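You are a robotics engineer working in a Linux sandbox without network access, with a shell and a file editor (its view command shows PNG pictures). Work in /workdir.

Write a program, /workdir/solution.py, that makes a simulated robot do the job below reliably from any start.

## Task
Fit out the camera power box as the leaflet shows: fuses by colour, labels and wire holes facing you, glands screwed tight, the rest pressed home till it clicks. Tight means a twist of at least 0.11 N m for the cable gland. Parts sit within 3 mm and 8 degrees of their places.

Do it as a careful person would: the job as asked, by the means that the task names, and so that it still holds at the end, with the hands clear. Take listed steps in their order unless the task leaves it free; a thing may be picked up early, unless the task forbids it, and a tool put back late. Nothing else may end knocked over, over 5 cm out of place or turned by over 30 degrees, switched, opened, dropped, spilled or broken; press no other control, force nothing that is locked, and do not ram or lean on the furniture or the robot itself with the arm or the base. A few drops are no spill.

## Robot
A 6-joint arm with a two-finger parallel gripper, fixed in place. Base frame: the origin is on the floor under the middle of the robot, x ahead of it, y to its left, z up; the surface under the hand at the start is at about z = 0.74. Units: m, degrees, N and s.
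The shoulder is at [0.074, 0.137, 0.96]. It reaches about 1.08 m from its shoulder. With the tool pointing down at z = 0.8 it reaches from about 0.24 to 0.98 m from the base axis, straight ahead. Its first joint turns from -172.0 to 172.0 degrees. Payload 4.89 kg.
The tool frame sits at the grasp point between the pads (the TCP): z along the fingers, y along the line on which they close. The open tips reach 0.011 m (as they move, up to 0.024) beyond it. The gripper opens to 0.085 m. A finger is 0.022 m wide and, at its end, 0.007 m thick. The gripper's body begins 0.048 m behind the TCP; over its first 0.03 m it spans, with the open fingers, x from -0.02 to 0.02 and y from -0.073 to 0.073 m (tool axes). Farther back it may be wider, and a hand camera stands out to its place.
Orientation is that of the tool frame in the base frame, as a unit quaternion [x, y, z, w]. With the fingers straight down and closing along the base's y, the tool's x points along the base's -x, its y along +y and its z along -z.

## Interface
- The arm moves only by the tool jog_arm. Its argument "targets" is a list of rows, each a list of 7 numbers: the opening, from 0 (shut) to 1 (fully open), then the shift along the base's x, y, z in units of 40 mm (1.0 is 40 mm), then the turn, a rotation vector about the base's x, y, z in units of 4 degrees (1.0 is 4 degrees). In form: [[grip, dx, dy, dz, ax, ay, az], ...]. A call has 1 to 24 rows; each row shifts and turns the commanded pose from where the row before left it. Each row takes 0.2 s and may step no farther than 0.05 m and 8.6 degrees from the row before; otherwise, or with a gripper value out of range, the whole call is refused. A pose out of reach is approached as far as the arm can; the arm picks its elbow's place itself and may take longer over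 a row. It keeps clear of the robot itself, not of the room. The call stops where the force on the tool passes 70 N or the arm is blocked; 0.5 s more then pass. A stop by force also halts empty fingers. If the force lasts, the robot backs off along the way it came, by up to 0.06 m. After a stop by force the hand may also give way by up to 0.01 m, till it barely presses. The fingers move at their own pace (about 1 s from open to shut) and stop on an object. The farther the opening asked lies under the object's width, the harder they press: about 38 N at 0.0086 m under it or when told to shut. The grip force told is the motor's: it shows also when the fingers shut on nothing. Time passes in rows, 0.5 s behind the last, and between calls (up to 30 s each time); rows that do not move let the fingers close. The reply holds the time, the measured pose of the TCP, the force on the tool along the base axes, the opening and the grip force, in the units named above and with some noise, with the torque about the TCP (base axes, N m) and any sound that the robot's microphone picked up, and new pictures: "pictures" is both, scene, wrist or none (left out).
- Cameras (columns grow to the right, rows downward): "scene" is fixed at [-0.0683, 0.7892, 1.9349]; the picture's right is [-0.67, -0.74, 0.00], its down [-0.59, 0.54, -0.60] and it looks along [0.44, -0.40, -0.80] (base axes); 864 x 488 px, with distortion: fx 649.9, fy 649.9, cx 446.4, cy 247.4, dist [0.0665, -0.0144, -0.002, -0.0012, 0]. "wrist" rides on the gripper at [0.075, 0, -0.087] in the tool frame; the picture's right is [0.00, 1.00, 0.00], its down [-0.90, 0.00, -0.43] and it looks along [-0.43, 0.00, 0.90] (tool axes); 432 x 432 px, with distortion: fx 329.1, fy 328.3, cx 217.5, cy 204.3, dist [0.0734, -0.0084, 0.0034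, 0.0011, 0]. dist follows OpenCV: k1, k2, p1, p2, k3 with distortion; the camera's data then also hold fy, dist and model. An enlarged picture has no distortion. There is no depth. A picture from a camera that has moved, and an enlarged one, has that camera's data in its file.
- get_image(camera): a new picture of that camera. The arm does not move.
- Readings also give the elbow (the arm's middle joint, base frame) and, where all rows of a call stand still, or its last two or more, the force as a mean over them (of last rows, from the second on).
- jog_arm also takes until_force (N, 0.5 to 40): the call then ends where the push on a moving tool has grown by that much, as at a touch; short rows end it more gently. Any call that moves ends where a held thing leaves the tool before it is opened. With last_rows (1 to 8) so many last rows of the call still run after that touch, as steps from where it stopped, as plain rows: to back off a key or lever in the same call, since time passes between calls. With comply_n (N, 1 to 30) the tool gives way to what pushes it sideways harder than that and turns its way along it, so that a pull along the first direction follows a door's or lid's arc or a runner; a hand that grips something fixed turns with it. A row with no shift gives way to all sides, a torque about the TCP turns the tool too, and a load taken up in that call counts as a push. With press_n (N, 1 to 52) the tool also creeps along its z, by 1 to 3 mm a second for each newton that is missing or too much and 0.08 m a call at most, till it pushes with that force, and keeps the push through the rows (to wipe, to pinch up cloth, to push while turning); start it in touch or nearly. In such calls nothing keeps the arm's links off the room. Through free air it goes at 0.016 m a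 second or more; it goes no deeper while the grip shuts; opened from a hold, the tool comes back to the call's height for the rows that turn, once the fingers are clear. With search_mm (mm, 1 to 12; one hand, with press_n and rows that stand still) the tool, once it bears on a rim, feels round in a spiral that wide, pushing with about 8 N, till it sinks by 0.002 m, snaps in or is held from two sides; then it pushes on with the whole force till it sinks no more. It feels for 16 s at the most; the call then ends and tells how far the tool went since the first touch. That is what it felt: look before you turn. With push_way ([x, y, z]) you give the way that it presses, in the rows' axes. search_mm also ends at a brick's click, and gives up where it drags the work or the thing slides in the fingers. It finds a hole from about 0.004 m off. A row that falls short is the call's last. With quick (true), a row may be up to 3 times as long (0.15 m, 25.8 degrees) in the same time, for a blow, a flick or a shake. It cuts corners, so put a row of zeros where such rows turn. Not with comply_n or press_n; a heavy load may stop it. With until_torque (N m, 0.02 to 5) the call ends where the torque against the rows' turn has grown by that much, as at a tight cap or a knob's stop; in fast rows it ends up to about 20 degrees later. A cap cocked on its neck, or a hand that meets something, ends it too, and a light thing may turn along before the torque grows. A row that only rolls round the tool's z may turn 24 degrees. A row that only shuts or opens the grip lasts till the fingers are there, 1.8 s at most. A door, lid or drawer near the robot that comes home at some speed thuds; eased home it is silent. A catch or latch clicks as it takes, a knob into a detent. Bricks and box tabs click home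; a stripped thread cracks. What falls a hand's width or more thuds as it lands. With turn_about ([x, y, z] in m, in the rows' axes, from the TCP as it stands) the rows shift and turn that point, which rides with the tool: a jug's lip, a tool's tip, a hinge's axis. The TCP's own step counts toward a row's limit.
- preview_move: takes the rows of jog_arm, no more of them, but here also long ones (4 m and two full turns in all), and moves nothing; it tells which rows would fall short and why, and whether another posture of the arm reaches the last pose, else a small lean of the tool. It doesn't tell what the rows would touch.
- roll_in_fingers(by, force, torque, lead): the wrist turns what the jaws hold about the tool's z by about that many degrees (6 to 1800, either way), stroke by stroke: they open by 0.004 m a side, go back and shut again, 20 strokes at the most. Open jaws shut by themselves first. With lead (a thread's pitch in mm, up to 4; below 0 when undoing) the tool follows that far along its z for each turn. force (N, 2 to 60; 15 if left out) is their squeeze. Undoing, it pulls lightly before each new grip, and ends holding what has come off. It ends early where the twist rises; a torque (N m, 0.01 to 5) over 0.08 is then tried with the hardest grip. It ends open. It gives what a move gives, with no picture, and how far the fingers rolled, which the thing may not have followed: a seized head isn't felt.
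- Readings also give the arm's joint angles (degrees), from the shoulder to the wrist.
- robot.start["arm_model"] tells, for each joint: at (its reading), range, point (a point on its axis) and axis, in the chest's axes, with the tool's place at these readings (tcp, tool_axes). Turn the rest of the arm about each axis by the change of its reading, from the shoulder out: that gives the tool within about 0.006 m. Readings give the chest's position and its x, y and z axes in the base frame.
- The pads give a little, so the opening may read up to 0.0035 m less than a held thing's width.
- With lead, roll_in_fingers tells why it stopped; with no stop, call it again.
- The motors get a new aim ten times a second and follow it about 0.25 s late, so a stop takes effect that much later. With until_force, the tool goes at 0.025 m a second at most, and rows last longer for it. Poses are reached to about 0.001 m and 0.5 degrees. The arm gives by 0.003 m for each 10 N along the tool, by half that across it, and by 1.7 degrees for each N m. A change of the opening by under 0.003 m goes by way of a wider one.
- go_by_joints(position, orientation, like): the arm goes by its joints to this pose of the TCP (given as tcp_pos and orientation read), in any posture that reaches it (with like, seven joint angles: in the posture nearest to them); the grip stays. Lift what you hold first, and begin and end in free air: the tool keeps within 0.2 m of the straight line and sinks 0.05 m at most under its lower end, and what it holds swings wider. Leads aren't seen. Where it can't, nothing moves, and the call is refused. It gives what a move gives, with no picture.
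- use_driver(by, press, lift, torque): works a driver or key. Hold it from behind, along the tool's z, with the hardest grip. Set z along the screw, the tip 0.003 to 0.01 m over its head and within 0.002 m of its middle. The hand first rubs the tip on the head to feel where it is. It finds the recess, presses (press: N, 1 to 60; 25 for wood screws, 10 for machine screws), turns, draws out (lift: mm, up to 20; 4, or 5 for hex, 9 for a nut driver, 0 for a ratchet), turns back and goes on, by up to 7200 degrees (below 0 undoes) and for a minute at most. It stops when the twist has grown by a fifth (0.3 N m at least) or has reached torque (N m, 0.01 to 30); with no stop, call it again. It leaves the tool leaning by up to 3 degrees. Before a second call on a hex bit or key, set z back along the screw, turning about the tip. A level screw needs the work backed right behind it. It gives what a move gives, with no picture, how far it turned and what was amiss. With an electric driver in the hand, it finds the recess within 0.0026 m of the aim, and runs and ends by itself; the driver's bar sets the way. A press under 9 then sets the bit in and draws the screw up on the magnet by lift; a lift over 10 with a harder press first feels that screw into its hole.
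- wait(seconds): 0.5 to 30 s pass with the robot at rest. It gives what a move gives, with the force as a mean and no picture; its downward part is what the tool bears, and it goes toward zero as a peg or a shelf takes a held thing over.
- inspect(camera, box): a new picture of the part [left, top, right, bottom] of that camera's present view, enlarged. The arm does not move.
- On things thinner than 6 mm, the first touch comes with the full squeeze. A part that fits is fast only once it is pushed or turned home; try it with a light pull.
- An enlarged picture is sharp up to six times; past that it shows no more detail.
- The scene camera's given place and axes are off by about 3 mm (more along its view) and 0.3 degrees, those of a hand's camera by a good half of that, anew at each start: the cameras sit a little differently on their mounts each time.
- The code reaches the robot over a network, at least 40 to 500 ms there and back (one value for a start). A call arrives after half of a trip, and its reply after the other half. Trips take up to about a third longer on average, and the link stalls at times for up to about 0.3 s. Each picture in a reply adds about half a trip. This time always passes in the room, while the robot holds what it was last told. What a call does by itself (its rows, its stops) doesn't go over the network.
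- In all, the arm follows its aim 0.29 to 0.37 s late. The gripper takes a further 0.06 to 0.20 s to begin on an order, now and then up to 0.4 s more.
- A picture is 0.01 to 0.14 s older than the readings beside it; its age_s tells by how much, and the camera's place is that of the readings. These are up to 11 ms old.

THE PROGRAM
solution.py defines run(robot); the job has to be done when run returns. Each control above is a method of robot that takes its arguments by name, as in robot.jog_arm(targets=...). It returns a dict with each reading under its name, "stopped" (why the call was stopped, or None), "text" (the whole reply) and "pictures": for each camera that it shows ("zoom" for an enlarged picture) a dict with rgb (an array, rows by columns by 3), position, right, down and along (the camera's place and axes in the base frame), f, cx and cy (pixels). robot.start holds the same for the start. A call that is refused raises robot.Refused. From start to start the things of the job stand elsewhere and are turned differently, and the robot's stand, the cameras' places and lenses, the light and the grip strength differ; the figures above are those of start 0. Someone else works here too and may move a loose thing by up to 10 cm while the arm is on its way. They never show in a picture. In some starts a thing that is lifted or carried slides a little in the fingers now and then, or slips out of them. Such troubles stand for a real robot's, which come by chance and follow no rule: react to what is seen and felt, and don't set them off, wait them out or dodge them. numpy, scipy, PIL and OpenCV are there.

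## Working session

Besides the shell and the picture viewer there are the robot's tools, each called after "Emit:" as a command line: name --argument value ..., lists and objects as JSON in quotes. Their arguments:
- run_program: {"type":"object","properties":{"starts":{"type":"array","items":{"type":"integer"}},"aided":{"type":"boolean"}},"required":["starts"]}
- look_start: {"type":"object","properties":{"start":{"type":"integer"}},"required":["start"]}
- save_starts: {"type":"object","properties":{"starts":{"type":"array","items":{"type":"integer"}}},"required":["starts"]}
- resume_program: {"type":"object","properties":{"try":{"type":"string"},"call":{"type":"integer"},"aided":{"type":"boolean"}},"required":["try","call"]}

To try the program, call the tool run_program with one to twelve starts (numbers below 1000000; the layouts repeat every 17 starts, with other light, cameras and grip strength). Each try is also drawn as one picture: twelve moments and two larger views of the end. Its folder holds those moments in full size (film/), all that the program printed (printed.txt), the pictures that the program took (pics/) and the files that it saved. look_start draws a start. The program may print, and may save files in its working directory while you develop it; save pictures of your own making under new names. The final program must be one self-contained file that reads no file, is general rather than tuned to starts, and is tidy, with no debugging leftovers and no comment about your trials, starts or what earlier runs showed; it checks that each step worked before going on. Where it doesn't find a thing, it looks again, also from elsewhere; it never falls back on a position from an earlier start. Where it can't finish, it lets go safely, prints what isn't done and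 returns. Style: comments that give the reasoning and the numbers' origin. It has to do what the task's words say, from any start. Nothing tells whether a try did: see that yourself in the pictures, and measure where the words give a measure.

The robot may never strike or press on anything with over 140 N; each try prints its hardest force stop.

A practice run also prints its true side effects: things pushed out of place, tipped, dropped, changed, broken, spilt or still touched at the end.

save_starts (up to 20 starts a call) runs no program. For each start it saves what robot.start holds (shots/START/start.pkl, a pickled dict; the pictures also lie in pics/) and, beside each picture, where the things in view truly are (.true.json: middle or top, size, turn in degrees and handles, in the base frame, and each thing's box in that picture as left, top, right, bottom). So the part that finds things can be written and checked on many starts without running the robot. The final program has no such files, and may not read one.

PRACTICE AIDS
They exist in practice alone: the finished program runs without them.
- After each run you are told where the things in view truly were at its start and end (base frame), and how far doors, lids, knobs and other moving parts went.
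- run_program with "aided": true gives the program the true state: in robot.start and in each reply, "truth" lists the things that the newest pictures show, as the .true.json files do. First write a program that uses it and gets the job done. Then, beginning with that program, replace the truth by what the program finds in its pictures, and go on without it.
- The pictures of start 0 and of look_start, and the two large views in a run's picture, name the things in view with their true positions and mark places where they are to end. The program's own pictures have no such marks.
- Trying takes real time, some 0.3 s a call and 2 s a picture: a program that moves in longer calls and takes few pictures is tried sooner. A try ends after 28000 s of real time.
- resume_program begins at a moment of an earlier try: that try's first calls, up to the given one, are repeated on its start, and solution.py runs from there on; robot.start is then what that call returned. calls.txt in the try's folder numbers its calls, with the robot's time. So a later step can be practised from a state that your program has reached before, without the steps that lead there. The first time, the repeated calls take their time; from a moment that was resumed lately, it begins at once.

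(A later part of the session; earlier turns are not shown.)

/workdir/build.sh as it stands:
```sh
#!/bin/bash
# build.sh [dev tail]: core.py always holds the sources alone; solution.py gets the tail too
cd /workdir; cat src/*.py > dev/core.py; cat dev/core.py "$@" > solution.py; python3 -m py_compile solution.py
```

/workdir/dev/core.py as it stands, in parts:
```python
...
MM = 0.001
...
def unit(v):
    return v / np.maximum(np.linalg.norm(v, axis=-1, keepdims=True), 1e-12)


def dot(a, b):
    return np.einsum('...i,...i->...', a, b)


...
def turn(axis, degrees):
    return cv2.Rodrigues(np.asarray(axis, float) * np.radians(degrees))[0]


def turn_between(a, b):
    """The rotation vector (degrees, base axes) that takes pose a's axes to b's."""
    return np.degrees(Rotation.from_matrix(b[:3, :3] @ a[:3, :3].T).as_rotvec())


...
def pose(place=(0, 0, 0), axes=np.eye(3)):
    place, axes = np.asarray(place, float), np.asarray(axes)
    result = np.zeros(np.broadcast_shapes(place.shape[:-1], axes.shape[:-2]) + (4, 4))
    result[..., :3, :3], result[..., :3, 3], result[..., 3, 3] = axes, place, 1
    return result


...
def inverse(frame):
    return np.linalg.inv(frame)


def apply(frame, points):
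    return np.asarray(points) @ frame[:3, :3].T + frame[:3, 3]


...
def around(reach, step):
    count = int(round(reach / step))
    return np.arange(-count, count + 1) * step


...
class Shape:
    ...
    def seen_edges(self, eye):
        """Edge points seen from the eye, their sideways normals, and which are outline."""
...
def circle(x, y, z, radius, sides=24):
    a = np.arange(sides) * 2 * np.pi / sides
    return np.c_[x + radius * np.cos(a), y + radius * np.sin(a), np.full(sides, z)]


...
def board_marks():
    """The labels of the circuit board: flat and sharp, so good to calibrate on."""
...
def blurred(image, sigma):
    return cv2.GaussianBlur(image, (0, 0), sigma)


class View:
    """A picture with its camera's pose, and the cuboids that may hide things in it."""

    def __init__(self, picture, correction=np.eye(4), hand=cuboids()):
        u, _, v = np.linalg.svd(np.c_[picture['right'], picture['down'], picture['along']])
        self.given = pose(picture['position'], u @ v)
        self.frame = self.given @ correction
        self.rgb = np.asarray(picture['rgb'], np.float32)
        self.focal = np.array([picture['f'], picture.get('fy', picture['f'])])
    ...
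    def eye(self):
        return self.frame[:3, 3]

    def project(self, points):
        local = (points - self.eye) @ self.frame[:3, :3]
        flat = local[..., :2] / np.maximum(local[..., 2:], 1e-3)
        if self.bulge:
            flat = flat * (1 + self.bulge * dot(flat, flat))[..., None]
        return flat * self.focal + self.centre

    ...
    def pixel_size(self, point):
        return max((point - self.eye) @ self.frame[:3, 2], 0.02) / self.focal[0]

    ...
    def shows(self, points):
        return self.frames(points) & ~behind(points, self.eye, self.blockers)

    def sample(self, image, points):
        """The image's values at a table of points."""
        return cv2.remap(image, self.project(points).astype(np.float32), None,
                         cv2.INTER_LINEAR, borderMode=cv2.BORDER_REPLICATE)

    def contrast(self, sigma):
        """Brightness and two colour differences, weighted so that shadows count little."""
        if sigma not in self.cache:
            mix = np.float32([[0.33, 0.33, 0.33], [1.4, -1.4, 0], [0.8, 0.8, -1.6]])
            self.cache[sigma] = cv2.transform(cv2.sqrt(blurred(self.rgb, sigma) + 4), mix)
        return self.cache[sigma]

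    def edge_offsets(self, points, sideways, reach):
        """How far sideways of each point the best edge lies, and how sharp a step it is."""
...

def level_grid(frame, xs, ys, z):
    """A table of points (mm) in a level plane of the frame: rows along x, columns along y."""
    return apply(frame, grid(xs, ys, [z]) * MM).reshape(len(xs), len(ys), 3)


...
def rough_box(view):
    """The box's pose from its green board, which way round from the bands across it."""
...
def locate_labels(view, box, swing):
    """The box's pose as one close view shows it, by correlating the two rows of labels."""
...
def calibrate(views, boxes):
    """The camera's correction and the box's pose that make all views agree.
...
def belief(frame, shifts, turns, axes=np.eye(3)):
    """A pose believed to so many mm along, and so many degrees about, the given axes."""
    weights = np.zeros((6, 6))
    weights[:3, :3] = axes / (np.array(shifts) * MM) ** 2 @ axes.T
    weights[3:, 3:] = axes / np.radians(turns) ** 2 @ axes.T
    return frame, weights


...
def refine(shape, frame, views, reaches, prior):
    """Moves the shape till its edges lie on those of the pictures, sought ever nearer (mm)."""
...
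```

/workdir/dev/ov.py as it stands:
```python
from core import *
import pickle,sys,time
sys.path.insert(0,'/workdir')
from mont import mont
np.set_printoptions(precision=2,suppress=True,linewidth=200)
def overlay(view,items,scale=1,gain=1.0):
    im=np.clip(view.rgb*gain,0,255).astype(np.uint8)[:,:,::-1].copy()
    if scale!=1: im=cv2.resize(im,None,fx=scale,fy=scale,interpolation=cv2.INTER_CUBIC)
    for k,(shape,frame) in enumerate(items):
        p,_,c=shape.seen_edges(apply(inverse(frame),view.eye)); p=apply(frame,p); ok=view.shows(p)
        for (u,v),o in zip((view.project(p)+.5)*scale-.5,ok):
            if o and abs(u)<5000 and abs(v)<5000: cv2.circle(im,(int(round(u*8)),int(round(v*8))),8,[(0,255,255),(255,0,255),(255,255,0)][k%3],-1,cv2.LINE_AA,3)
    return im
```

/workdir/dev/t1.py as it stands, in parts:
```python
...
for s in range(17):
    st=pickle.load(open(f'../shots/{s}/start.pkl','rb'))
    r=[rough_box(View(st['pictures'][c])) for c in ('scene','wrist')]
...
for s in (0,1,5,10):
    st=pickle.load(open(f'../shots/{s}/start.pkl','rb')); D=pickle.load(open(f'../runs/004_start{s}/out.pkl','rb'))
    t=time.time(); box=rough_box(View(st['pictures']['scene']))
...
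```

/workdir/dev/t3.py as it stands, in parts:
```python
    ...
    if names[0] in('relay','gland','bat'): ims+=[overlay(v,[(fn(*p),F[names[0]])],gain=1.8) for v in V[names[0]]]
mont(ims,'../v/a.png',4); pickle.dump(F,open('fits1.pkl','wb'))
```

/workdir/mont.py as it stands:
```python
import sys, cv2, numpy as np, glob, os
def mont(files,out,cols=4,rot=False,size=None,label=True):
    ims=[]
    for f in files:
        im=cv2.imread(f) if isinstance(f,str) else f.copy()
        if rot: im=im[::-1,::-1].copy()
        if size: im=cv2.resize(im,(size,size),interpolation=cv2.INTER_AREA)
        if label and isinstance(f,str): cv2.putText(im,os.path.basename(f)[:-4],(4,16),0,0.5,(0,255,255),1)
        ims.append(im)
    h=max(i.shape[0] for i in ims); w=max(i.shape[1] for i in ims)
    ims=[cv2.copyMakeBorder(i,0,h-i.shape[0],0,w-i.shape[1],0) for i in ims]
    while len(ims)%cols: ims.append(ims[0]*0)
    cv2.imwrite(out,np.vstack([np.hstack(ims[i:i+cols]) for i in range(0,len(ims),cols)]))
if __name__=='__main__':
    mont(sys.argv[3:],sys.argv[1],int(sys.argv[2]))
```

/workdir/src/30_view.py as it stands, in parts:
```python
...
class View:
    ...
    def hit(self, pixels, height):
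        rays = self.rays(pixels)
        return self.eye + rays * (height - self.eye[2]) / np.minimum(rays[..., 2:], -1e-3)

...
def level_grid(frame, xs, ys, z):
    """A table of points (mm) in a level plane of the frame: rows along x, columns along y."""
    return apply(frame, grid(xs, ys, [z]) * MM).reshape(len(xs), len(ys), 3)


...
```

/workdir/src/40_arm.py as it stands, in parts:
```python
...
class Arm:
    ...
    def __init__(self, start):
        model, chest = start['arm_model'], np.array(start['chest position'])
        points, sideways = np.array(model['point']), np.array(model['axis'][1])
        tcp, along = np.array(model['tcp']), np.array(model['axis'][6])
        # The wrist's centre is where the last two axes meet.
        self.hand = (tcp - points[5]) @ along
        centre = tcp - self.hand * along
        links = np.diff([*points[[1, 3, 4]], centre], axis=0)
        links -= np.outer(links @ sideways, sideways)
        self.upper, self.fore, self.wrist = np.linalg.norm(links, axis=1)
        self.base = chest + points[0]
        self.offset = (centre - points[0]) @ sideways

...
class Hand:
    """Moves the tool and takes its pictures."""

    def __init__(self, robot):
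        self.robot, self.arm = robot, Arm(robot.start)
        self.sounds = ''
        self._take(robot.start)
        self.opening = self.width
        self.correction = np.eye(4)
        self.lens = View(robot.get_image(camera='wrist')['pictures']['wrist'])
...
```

View /workdir/v/a.png

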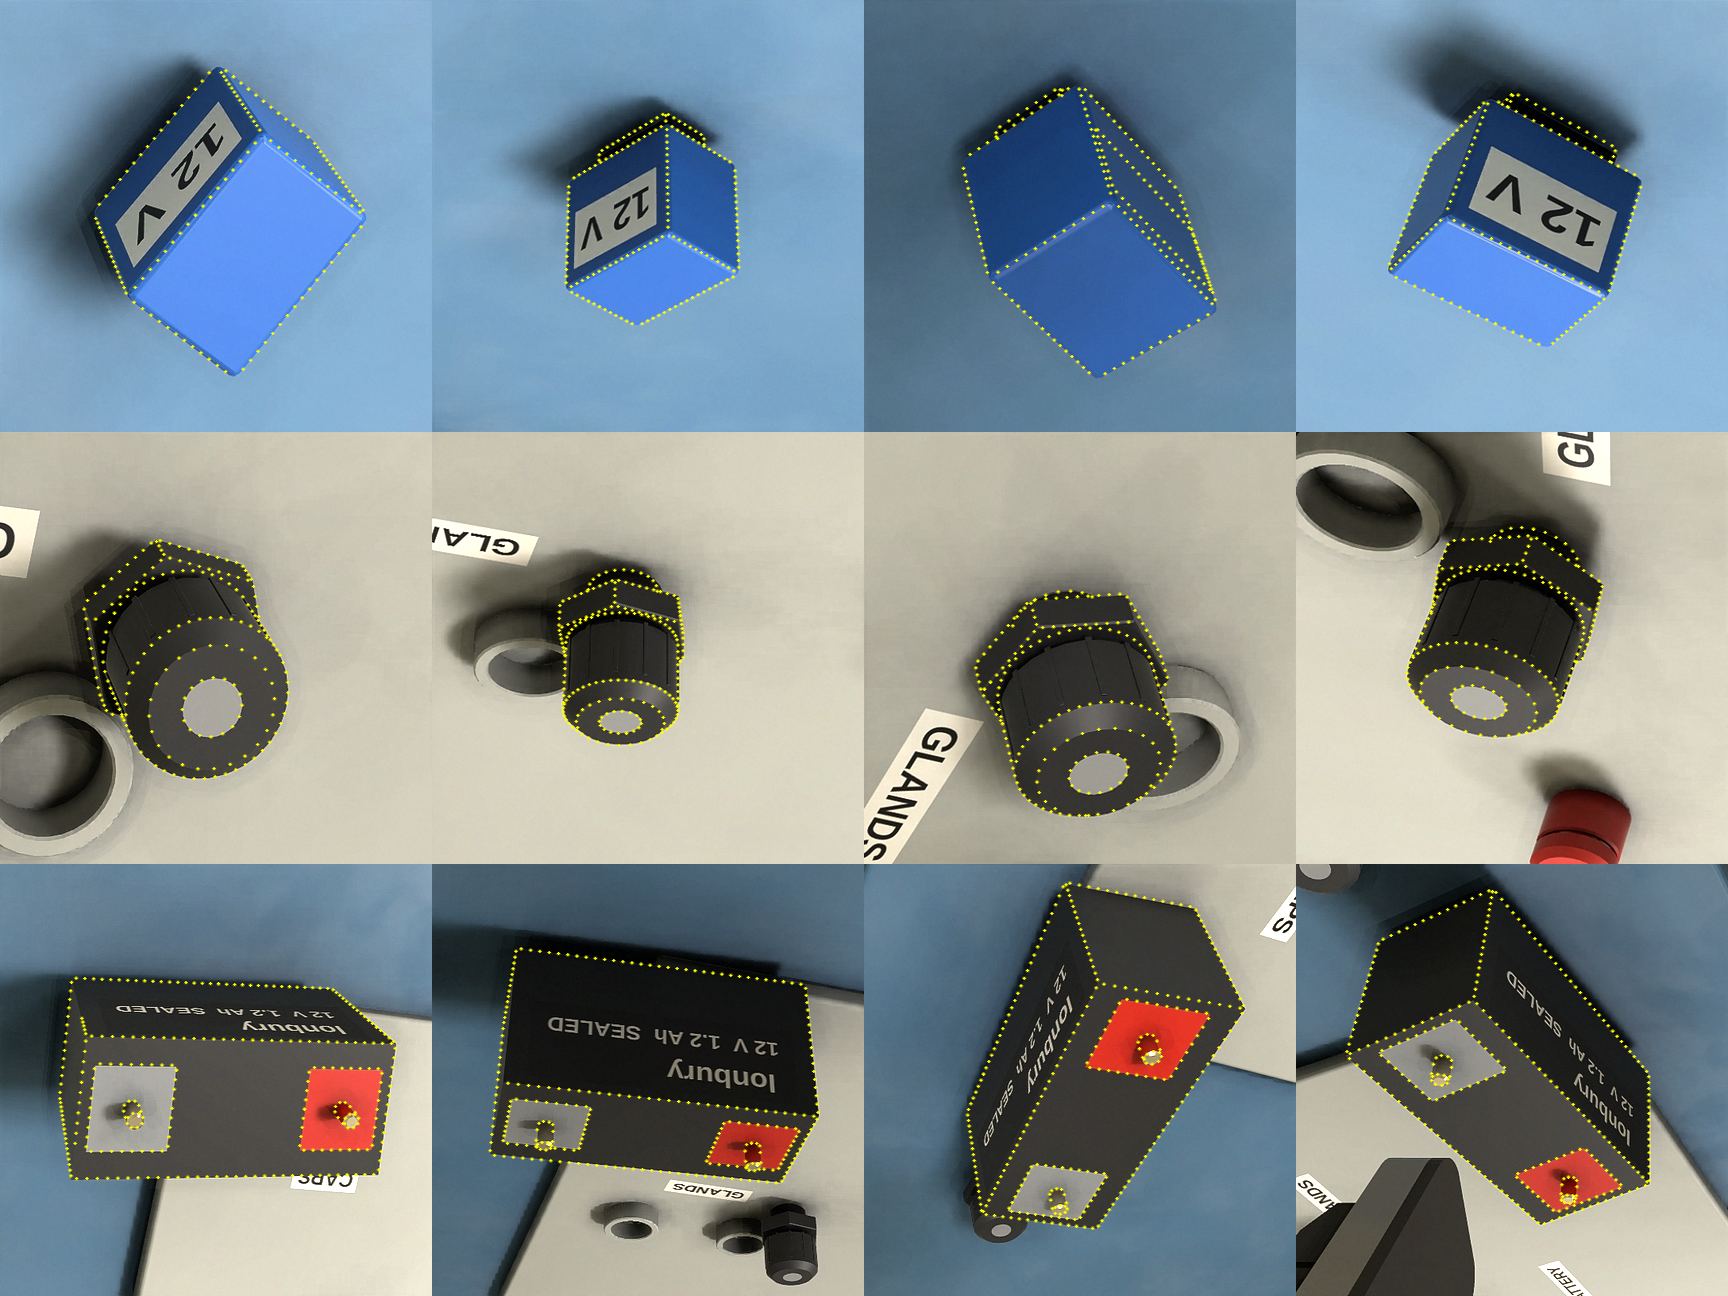

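```bash
cd /workdir/dev && cat > t4.py <<'E'
from ov import *
for s in (0,1,5,10):
    st=pickle.load(open(f'../shots/{s}/start.pkl','rb')); D=pickle.load(open(f'../runs/004_start{s}/out.pkl','rb'))
    if s==0: print({k:v for k,v in D['pcb1'].items() if k not in('rgb','truth','reading')}, {k:v for k,v in D['full1'].items() if k not in('rgb','truth','reading')})
    box=rough_box(View(st['pictures']['scene']))
    vs=[View(D['pcb%d'%k]) for k in range(9)]
    box=locate_labels(vs[0],box,6); bs=[locate_labels(v,box,0) for v in vs]
    c,b,e=calibrate(vs,bs); marks=board_marks(); obs=[]
    for k in range(9):
        v=View(D['pcb%d'%k],c); bb=refine(marks,b,[v],(1.5,.8,.8),belief(b,(3,3,3),(.02,.02,3)))
        p,n,_=marks.seen_edges(apply(inverse(bb),v.eye)); P=apply(bb,p); N=n@bb[:3,:3].T
        o,stp=v.edge_offsets(P,N,.8e-3); g=v.shows(P)&(stp>.8)&(abs(o)<.7e-3)
        u=v.project(P+o[:,None]*N); d=unit(v.project(P+N*1e-4)-v.project(P)); obs.append((v,p[g],u[g],d[g],n[g]))
    def res(x,split=False):
        x=np.r_[x,np.zeros(20-len(x))]; out=[]
        for v,p,u,d,n in obs:
            cam=(p[:,0]<-.06); q=p.copy(); q[cam,0]+=x[10]*1e-3; ax=abs(n[:,0])>abs(n[:,1])
            q[:,0]+=ax*np.sign(n[:,0])*np.where(cam,x[11],x[12])*5e-4; q[:,1]+=~ax*np.sign(n[:,1])*np.where(cam,x[13],x[14])*5e-4
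            L=apply(inverse(v.given@pose(x[:3]*MM,turn(x[3:6],1)))@b@pose(x[6:9]*MM,turn(Z,x[9])@turn([x[18],x[19],0],1)),q)
            fl=L[:,:2]/L[:,2:]
            out.append(dot(fl*v.focal*(1+x[15]/100)+v.centre+x[16:18]-u,d)*L[:,2]/v.focal[0]*1e3)
        return out if split else np.concatenate(out)
    for n in (10,15,16,18,20):
        r=least_squares(res,np.zeros(n),loss='soft_l1',f_scale=.2); print(s,r.x,(turn_between(np.eye(4),b)[2]+r.x[9]).round(2),abs(r.fun).mean().round(3))
    for (v,p,u,d,n),e in zip(obs,res(r.x,True)):
        q=(u-216)/216; A=np.c_[d,dot(q,d),q[:,0]*d[:,1]-q[:,1]*d[:,0]]; k=np.linalg.lstsq(A,e,rcond=None)[0]; print('    ',len(e),k,abs(e-A@k).mean().round(3))
E
python3 t4.py
```

```text
{'position': array([0.4 , 0.19, 0.97]), 'right': array([-0.,  1., -0.]), 'down': array([0.77, 0.  , 0.64]), 'along': array([ 0.64,  0.  , -0.77]), 'f': 690.6, 'cx': 142.2, 'cy': 220.3, 'age_s': 0.024} {'position': array([0.4 , 0.19, 0.97]), 'right': array([-0.,  1., -0.]), 'down': array([0.77, 0.  , 0.64]), 'along': array([ 0.64,  0.  , -0.77]), 'f': 329.1, 'cx': 217.5, 'cy': 204.3, 'fy': 328.3, 'dist': array([ 0.07, -0.01,  0.  ,  0.  ,  0.  ]), 'model': 'radial', 'age_s': 0.021}
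0 [-1.07  1.04 -3.01 -0.05 -0.06  0.15  0.01  0.04 -0.01  0.03] -0.18 0.179
0 [-1.06  1.11 -2.83 -0.04 -0.06  0.1  -0.03  0.02 -0.08  0.07  0.11  0.03  0.12  0.13  0.08] -0.14 0.174
0 [-1.12  1.05 -3.4  -0.05 -0.05  0.1  -0.03  0.03 -0.08  0.08  0.11  0.    0.11  0.12  0.08  0.23] -0.13 0.174
0 [-0.29  1.09 -3.35 -0.05 -0.04  0.22 -0.07 -0.07 -0.04 -0.08  0.12  0.01  0.11  0.13  0.08  0.22  2.2   0.05] -0.29 0.174
0 [-0.38  1.07 -3.61 -0.05 -0.03  0.17 -0.1  -0.05 -0.19 -0.03  0.12 -0.06  0.14  0.05  0.11  0.34  2.01  0.09 -0.07  0.24] -0.23 0.174
     278 [-0.09  0.04  0.04  0.07] 0.131
     282 [ 0.01 -0.02 -0.02 -0.05] 0.168
     282 [-0.01  0.05  0.03 -0.03] 0.156
     280 [-0.01 -0.06 -0.01  0.02] 0.144
     261 [ 0.01 -0.1   0.08  0.03] 0.104
     284 [ 0.12 -0.11 -0.09  0.04] 0.172
     279 [-0.08  0.12 -0.   -0.06] 0.183
     285 [-0.18  0.03 -0.01  0.08] 0.218
     273 [ 0.21  0.06  0.09 -0.05] 0.215
1 [ 1.42  1.46  1.55 -0.07 -0.08  0.4  -0.01 -0.01 -0.   -0.  ] -0.32 0.226
1 [ 1.5   1.56  1.97 -0.04 -0.1   0.42 -0.06 -0.07 -0.01 -0.03  0.19  0.1   0.02 -0.17 -0.17] -0.35 0.221
1 [ 1.69  1.73  3.57 -0.   -0.14  0.45 -0.08 -0.09 -0.03 -0.08  0.2   0.19  0.06 -0.16 -0.16 -0.68] -0.39 0.22
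1 [ 2.53  1.63  3.63  0.   -0.13  0.58 -0.13 -0.19  0.   -0.25  0.21  0.18  0.06 -0.16 -0.16 -0.69  2.38 -0.35] -0.56 0.22
1 [ 2.57  1.62  3.64  0.01 -0.11  0.62 -0.09 -0.21  0.3  -0.29  0.21  0.25  0.01 -0.08 -0.22 -0.69  2.69 -0.43 -0.01 -0.3 ] -0.6 0.219
     276 [-0.04 -0.03  0.05  0.14] 0.193
     284 [ 0.17  0.01 -0.16 -0.08] 0.21
     283 [ 0.08 -0.06 -0.03 -0.03] 0.203
     283 [-0.04 -0.09  0.17 -0.01] 0.192
     258 [-0.06  0.   -0.07  0.01] 0.159
     284 [-0.06  0.02  0.06  0.03] 0.219
     273 [ 0.13  0.08  0.21 -0.06] 0.226
     272 [0.03 0.16 0.04 0.04] 0.273
     271 [-0.1  -0.12 -0.01 -0.09] 0.25
5 [-0.33 -1.28 -1.31  0.01 -0.02  0.26 -0.01 -0.02 -0.03 -0.01] -0.38 0.225
5 [-0.28 -1.13 -0.97  0.04 -0.03  0.25 -0.08 -0.08 -0.1  -0.01  0.2   0.18  0.09  0.05  0.02] -0.38 0.22
5 [-0.27 -1.13 -0.93  0.04 -0.03  0.25 -0.08 -0.08 -0.1  -0.01  0.2   0.19  0.09  0.05  0.02 -0.02] -0.38 0.22
5 [ 0.43 -0.35 -1.12  0.02 -0.03  0.31 -0.11 -0.12 -0.07 -0.11  0.22  0.22  0.1   0.08  0.05 -0.02  1.78  2.11] -0.48 0.219
5 [ 0.41 -0.42 -1.27  0.02 -0.02  0.3  -0.1  -0.12  0.05 -0.1   0.22  0.22  0.09  0.08  0.03  0.08  1.85  1.94 -0.08 -0.06] -0.46 0.219
     276 [0.05 0.03 0.06 0.11] 0.172
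     283 [ 0.09  0.07 -0.01 -0.07] 0.208
     282 [ 0.11 -0.02 -0.04  0.  ] 0.209
     281 [ 0.   -0.02 -0.04 -0.04] 0.191
     255 [-0.11 -0.09  0.07 -0.01] 0.156
     284 [-0.1  -0.1   0.02  0.04] 0.22
     286 [ 0.14  0.06  0.17 -0.06] 0.224
     271 [-0.15  0.08  0.01  0.07] 0.271
     275 [-0.09 -0.01 -0.11 -0.09] 0.26
10 [ 0.57  1.37  5.18 -0.01 -0.14  0.66 -0.03 -0.3   0.11 -0.14] -0.73 0.273
10 [ 0.66  1.35  5.49 -0.01 -0.16  0.63 -0.08 -0.34  0.01 -0.13  0.14 -0.06  0.13  0.07  0.04] -0.72 0.27
10 [ 0.71  1.39  5.91  0.   -0.17  0.63 -0.09 -0.35  0.01 -0.14  0.14 -0.03  0.14  0.07  0.04 -0.17] -0.73 0.27
10 [ 1.2   2.83  5.54 -0.05 -0.17  0.63 -0.1  -0.32  0.   -0.16  0.16  0.05  0.16  0.13  0.11 -0.14  1.29  4.2 ] -0.76 0.267
10 [ 1.15  2.66  4.91 -0.05 -0.16  0.55 -0.11 -0.3   0.05 -0.07  0.16 -0.06  0.18  0.02  0.08  0.18  1.3   3.82 -0.23  0.21] -0.66 0.263
     256 [ 0.17  0.07  0.16 -0.  ] 0.225
     277 [-0.06  0.1   0.1  -0.12] 0.291
     271 [ 0.08  0.05 -0.06  0.27] 0.261
     283 [ 0.12 -0.04  0.1   0.08] 0.255
     253 [-0.06 -0.1   0.    0.08] 0.183
     257 [-0.24 -0.01  0.2  -0.04] 0.276
     255 [-0.06 -0.08  0.1  -0.  ] 0.293
     221 [-0.11  0.01 -0.01 -0.07] 0.27
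     218 [ 0.05 -0.08 -0.08 -0.08] 0.278
```

```bash
cd /workdir/dev && cat > t5.py <<'E'
from ov import *
ims=[]
for s in (0,10):
    st=pickle.load(open(f'../shots/{s}/start.pkl','rb')); D=pickle.load(open(f'../runs/004_start{s}/out.pkl','rb'))
    box=rough_box(View(st['pictures']['scene']))
    vs=[View(D['pcb%d'%k]) for k in range(9)]
    box=locate_labels(vs[0],box,6); bs=[locate_labels(v,box,0) for v in vs]
    c,b,e=calibrate(vs,bs); marks=board_marks()
    v=View(D['pcb0'],c); im=overlay(v,[],2.2,1.3)
    p,n,_=marks.seen_edges(apply(inverse(b),v.eye)); P=apply(b,p); N=n@b[:3,:3].T
    o,stp=v.edge_offsets(P,N,.8e-3)
    for a,q in zip(v.project(P),v.project(P+N*o[:,None]*10)):
        a,q=[tuple(np.int32(((w+.5)*2.2-.5)*8).tolist()) for w in(a,q)]
        cv2.line(im,a,q,(0,255,255),1,cv2.LINE_AA,3); cv2.circle(im,a,10,(255,0,0),-1,cv2.LINE_AA,3)
    ims.append(im)
mont(ims,'../v/a.png',2)
E
python3 t5.py
```

```text
(no output)
```

View /workdir/v/a.png

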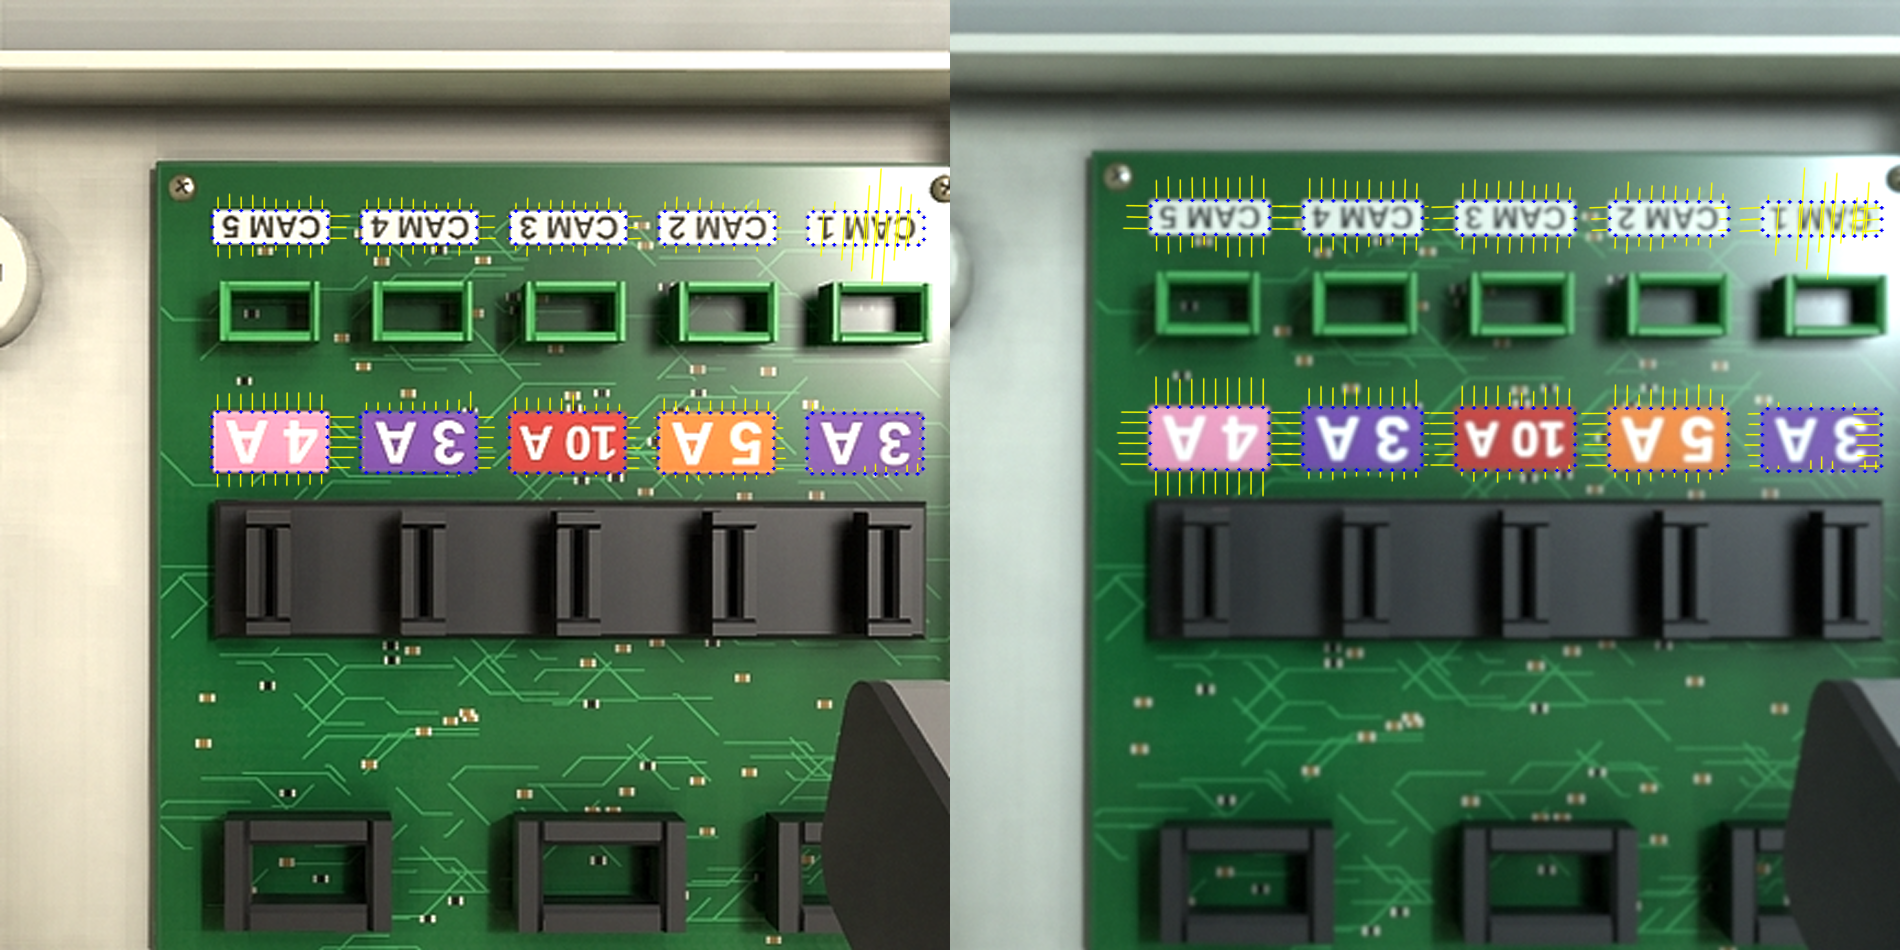

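```bash
cd /workdir && python3 - <<'E'
s=open('src/30_view.py').read()
old=s[s.index("    def contrast(self, sigma):"):s.index("def level_grid")]
new='''    def light(self, sigma):
        """The picture in linear light, in which a blurred edge stays in its place."""
        if sigma not in self.cache:
            self.cache[sigma] = blurred(((self.rgb + 14) / 269) ** GAMMA, sigma)   # sRGB's curve
        return self.cache[sigma]

    def edge_offsets(self, points, sideways, reach):
        """How far sideways of each point the best edge lies, and how sharp a step it is."""
        pixel = self.pixel_size(points.mean(0))
        stride = int(np.ceil(reach / pixel / 16))
        steps = around(max(reach, 3 * pixel) + 2 * stride * pixel, stride * pixel)
        profile = self.sample(self.light(0.5 + 0.6 * stride),
                              points[:, None] + steps[:, None] * sideways[:, None])
        change = profile[:, 2:] - profile[:, :-2]
        slope = contrast(change, profile.mean(1, keepdims=True))
        before, here, after = slope[:, :-2], slope[:, 1:-1], slope[:, 2:]
        steps = steps[2:-2]
        peaks = contrast(change[:, 1:-1], profile[:, 2:-2]) * ((here >= before) & (here >= after))
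        best = (np.sqrt(peaks) * np.exp(-0.7 * (steps / steps[-1]) ** 2)).argmax(1)
        a, b, c, peak = (v[np.arange(len(points)), best] for v in (before, here, after, peaks))
        between = np.clip(0.5 * (c - a) / np.maximum(2 * b - a - c, 1e-6), -0.5, 0.5)
        return steps[best] + between * stride * pixel, peak


'''
s=s.replace(old,new).replace('''class View:''','''def contrast(change, level):
    """The size of a change of light as the eye would judge it; shadows count little."""
    mix = np.float32([[2.4, 2.4, 2.4], [10, -10, 0], [6, 6, -12]])
    return np.linalg.norm(change / (level + 0.004) ** 0.77 @ mix.T, axis=-1)

GAMMA=2.4
class View:''')
open('src/30_view.py','w').write(s)
E
./build.sh; cd dev; cat > t6.py <<'E'
from ov import *
import core
for g in (1.0,1.6,2.0,2.4,2.8):
  core.GAMMA=g
  for s in (0,1,5,10):
    st=pickle.load(open(f'../shots/{s}/start.pkl','rb')); D=pickle.load(open(f'../runs/004_start{s}/out.pkl','rb'))
    box=rough_box(View(st['pictures']['scene']))
    vs=[View(D['pcb%d'%k]) for k in range(9)]
    box=locate_labels(vs[0],box,6); bs=[locate_labels(v,box,0) for v in vs]
    c,b,e=calibrate(vs,bs); print(g,s,c[:3,3]*1e3,turn_between(np.eye(4),c),b[:3,3]*1e3,turn_between(np.eye(4),b)[2].round(2),round(e*1e3,3))
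E
python3 t6.py; python3 t4.py | tail -56 | head -28
```

```text
1.0 0 [-1.03  1.01 -3.23] [-0.06 -0.07  0.15] [603.82 179.5  748.24] -0.18 0.115
1.0 1 [1.38 1.45 1.19] [-0.07 -0.08  0.38] [656.05 178.53 747.89] -0.29 0.14
1.0 5 [-0.37 -1.39 -1.68] [-0.02 -0.01  0.22] [655.54 129.23 748.31] -0.33 0.135
1.0 10 [0.43 1.22 4.48] [-0.04 -0.12  0.57] [553.92 178.98 748.13] -0.59 0.196
1.6 0 [-1.04  1.01 -3.3 ] [-0.06 -0.07  0.16] [603.82 179.51 748.24] -0.19 0.106
1.6 1 [1.4  1.45 1.08] [-0.07 -0.08  0.39] [656.04 178.56 747.88] -0.3 0.116
1.6 5 [-0.37 -1.41 -1.77] [-0.02 -0.01  0.22] [655.53 129.25 748.3 ] -0.33 0.113
1.6 10 [0.46 1.21 4.33] [-0.05 -0.13  0.58] [553.91 178.99 748.14] -0.6 0.148
2.0 0 [-1.06  1.01 -3.35] [-0.06 -0.06  0.17] [603.82 179.52 748.24] -0.19 0.106
2.0 1 [1.42 1.44 1.03] [-0.07 -0.08  0.4 ] [656.04 178.57 747.88] -0.31 0.11
2.0 5 [-0.36 -1.41 -1.83] [-0.03 -0.01  0.23] [655.53 129.26 748.3 ] -0.34 0.108
2.0 10 [0.48 1.21 4.29] [-0.04 -0.14  0.59] [553.9  179.   748.13] -0.6 0.13
2.4 0 [-1.05  1.02 -3.38] [-0.06 -0.07  0.17] [603.82 179.53 748.24] -0.19 0.106
2.4 1 [1.43 1.44 0.99] [-0.07 -0.09  0.41] [656.03 178.57 747.88] -0.31 0.11
2.4 5 [-0.35 -1.41 -1.87] [-0.03 -0.02  0.23] [655.52 129.26 748.3 ] -0.34 0.108
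2.4 10 [0.49 1.2  4.21] [-0.05 -0.14  0.59] [553.9  179.01 748.13] -0.6 0.125
2.8 0 [-1.05  1.04 -3.38] [-0.05 -0.07  0.17] [603.82 179.53 748.25] -0.19 0.111
2.8 1 [1.43 1.45 0.95] [-0.07 -0.09  0.42] [656.03 178.58 747.89] -0.32 0.115
2.8 5 [-0.34 -1.41 -1.93] [-0.03 -0.02  0.23] [655.52 129.27 748.3 ] -0.34 0.111
2.8 10 [0.5  1.19 4.14] [-0.05 -0.14  0.59] [553.89 179.03 748.12] -0.6 0.126
0 [-1.06  1.03 -3.43 -0.05 -0.06  0.17 -0.    0.01 -0.    0.  ] -0.18 0.1
0 [-1.07  0.96 -3.48 -0.07 -0.06  0.17  0.01  0.    0.02 -0.   -0.03 -0.06 -0.05  0.09  0.02] -0.19 0.099
0 [-1.17  0.89 -4.35 -0.09 -0.04  0.15  0.01  0.02  0.03  0.02 -0.03 -0.1  -0.06  0.08  0.01  0.36] -0.16 0.097
0 [-0.19  0.62 -4.26 -0.08 -0.03  0.34 -0.05 -0.12  0.06 -0.2  -0.03 -0.12 -0.07  0.08 -0.    0.36  2.64 -0.71] -0.39 0.094
0 [-0.31  0.65 -4.42 -0.09 -0.03  0.27 -0.09 -0.08 -0.24 -0.13 -0.03 -0.19 -0.02 -0.01  0.06  0.42  2.3  -0.56 -0.01  0.34] -0.32 0.092
     284 [-0.07  0.05 -0.    0.06] 0.062
     279 [ 0.02 -0.02 -0.02 -0.03] 0.063
     290 [ 0.01  0.07 -0.03 -0.05] 0.067
     280 [-0.01 -0.07 -0.01 -0.01] 0.063
     286 [-0.   -0.13  0.09  0.04] 0.062
     284 [ 0.12 -0.1  -0.14  0.04] 0.066
     281 [-0.08  0.15 -0.06 -0.04] 0.057
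     285 [-0.14 -0.01  0.06  0.  ] 0.07
     273 [ 0.17  0.05  0.13 -0.02] 0.069
1 [ 1.42  1.45  0.99 -0.07 -0.08  0.41 -0.   -0.    0.01 -0.  ] -0.32 0.108
1 [ 1.43  1.55  1.1  -0.05 -0.09  0.42 -0.01 -0.01 -0.01 -0.02  0.04  0.1   0.02 -0.13 -0.15] -0.33 0.104
1 [ 1.62  1.68  2.53 -0.02 -0.13  0.46 -0.02 -0.04 -0.03 -0.07  0.05  0.17  0.05 -0.12 -0.14 -0.6 ] -0.38 0.101
1 [ 2.52  1.33  2.66 -0.01 -0.11  0.64 -0.08 -0.16 -0.   -0.28  0.05  0.15  0.05 -0.13 -0.16 -0.61  2.59 -1.04] -0.59 0.098
1 [ 2.54  1.35  2.87 -0.   -0.11  0.68 -0.07 -0.17  0.   -0.32  0.04  0.19  0.03 -0.09 -0.17 -0.73  2.61 -1.03  0.1  -0.11] -0.64 0.097
     287 [-0.   -0.02 -0.02  0.12] 0.066
     281 [ 0.23 -0.03 -0.21 -0.03] 0.067
     288 [ 0.04 -0.07  0.05 -0.03] 0.068
     283 [-0.04 -0.09  0.07 -0.08] 0.07
     284 [-0.05  0.02 -0.07  0.02] 0.066
     285 [-0.04  0.01 -0.02  0.04] 0.056
     275 [ 0.16  0.06  0.19 -0.05] 0.055
     280 [ 0.04  0.13  0.04 -0.03] 0.069
     271 [-0.09 -0.13 -0.01 -0.05] 0.061
```

```bash
cd /workdir && sed -i 's/\*\* GAMMA, sigma/** 2.4, sigma/; s/^GAMMA=2.4$//' src/30_view.py && ./build.sh && cd dev && cat > t7.py <<'E'
from ov import *
st=pickle.load(open(f'../shots/0/start.pkl','rb')); v=View(st['pictures']['scene']); o=np.array([.604,.18,.748])
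for n,u in dict(br=(441,118),bl=(326,207),foot=(274,169),tfr=(687,163),tbr=(472,22),tbl=(83,234),tfl=(280,487)).items(): print(n,(v.hit(u,.74)-o)*1e3)
for z in (.95,1.0,1.05,1.1): print(z,(v.hit([(258,93),(394,9)],z)-o).ravel()*1e3)
ims=[]
for s in range(17):
    st=pickle.load(open(f'../shots/{s}/start.pkl','rb')); v=View(st['pictures']['scene']); b=rough_box(v)
    if b is None: b=rough_box(View(st['pictures']['wrist']))
    if b is None: print(s); continue
    print(s,b[:2,3],st['tcp_pos'],st['chest position'],end=' | ')
    b=pose(b[:3,3]); im=v.sample(v.rgb,level_grid(b,np.arange(700,-400,-4.),np.arange(850,-850,-4.),-8)).astype(np.uint8)[:,:,::-1].copy()
    for x in (500,250,0,-230): im[(700-x)//4,::4]=(0,0,255)
    for y in (650,250,0,-250,-650): im[::4,(850-y)//4]=(0,0,255)
    cv2.putText(im,str(s),(4,16),0,.6,(0,255,255),2); ims.append(im)
mont(ims,'../v/a.png',4)
E
python3 t7.py
```

```text
br [ 320.32 -269.23   -8.  ]
bl [272.47 144.06  -8.  ]
foot [460.53 166.87  -8.  ]
tfr [-220.32 -614.63   -8.  ]
tbr [ 574.95 -624.84   -8.  ]
tbl [573.56 600.28  -8.  ]
tfl [-206.99  587.78   -8.  ]
0.95 [ 484.69  139.89  202.    530.15 -296.98  202.  ]
1.0 [ 425.96  163.72  252.    469.1  -250.98  252.  ]
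1.05 [ 367.22  187.54  302.    408.06 -204.97  302.  ]
1.1 [ 308.48  211.37  352.    347.01 -158.97  352.  ]
0 [0.61 0.17] [0.5133, 0.0879, 1.0776] [0.0001, -0.0, 0.9601] | 1 [0.66 0.17] [0.2344, 0.3873, 1.0923] [0.0001, -0.0001, 0.96] | 2 [0.66 0.13] [0.4663, 0.3632, 1.0111] [0.0, 0.0001, 0.9601] | 3 [0.66 0.17] [0.5599, -0.0213, 1.0722] [0.0001, -0.0001, 0.96] | 4 [0.67 0.22] [0.4803, -0.0531, 1.0255] [-0.0, 0.0, 0.96] | 5 [0.66 0.12] [0.2758, 0.4318, 1.039] [0.0001, 0.0002, 0.9602] | 6 [0.75 0.33] [0.2438, 0.5172, 1.0581] [-0.0, 0.0002, 0.96] | 7 [0.65 0.29] [0.4499, 0.1947, 1.0343] [0.0, 0.0, 0.9598] | 8 [0.75 0.22] [0.5355, 0.1655, 1.0388] [0.0, -0.0, 0.9601] | 9 [0.75 0.18] [0.2394, 0.4562, 1.0021] [0.0, 0.0001, 0.9602] | 10 [0.55 0.18] [0.5798, -0.0055, 1.0776] [0.0001, 0.0, 0.9598] | 11 [0.71 0.22] [0.528, -0.2355, 1.0294] [0.0001, 0.0001, 0.96] | 12 [0.65 0.29] [0.3729, 0.2685, 1.0004] [0.0, -0.0002, 0.96] | 13 [0.76 0.18] [0.2996, 0.4454, 1.0725] [0.0001, -0.0, 0.9599] | 14 [0.6  0.28] [0.3682, 0.3913, 1.0359] [-0.0, -0.0, 0.9599] | 15 [0.66 0.34] [0.5272, 0.1343, 1.031] [-0.0001, -0.0, 0.9601] | 16 [0.7  0.23] [0.4716, -0.1027, 1.0375] [0.0001, -0.0001, 0.9599] | 
```

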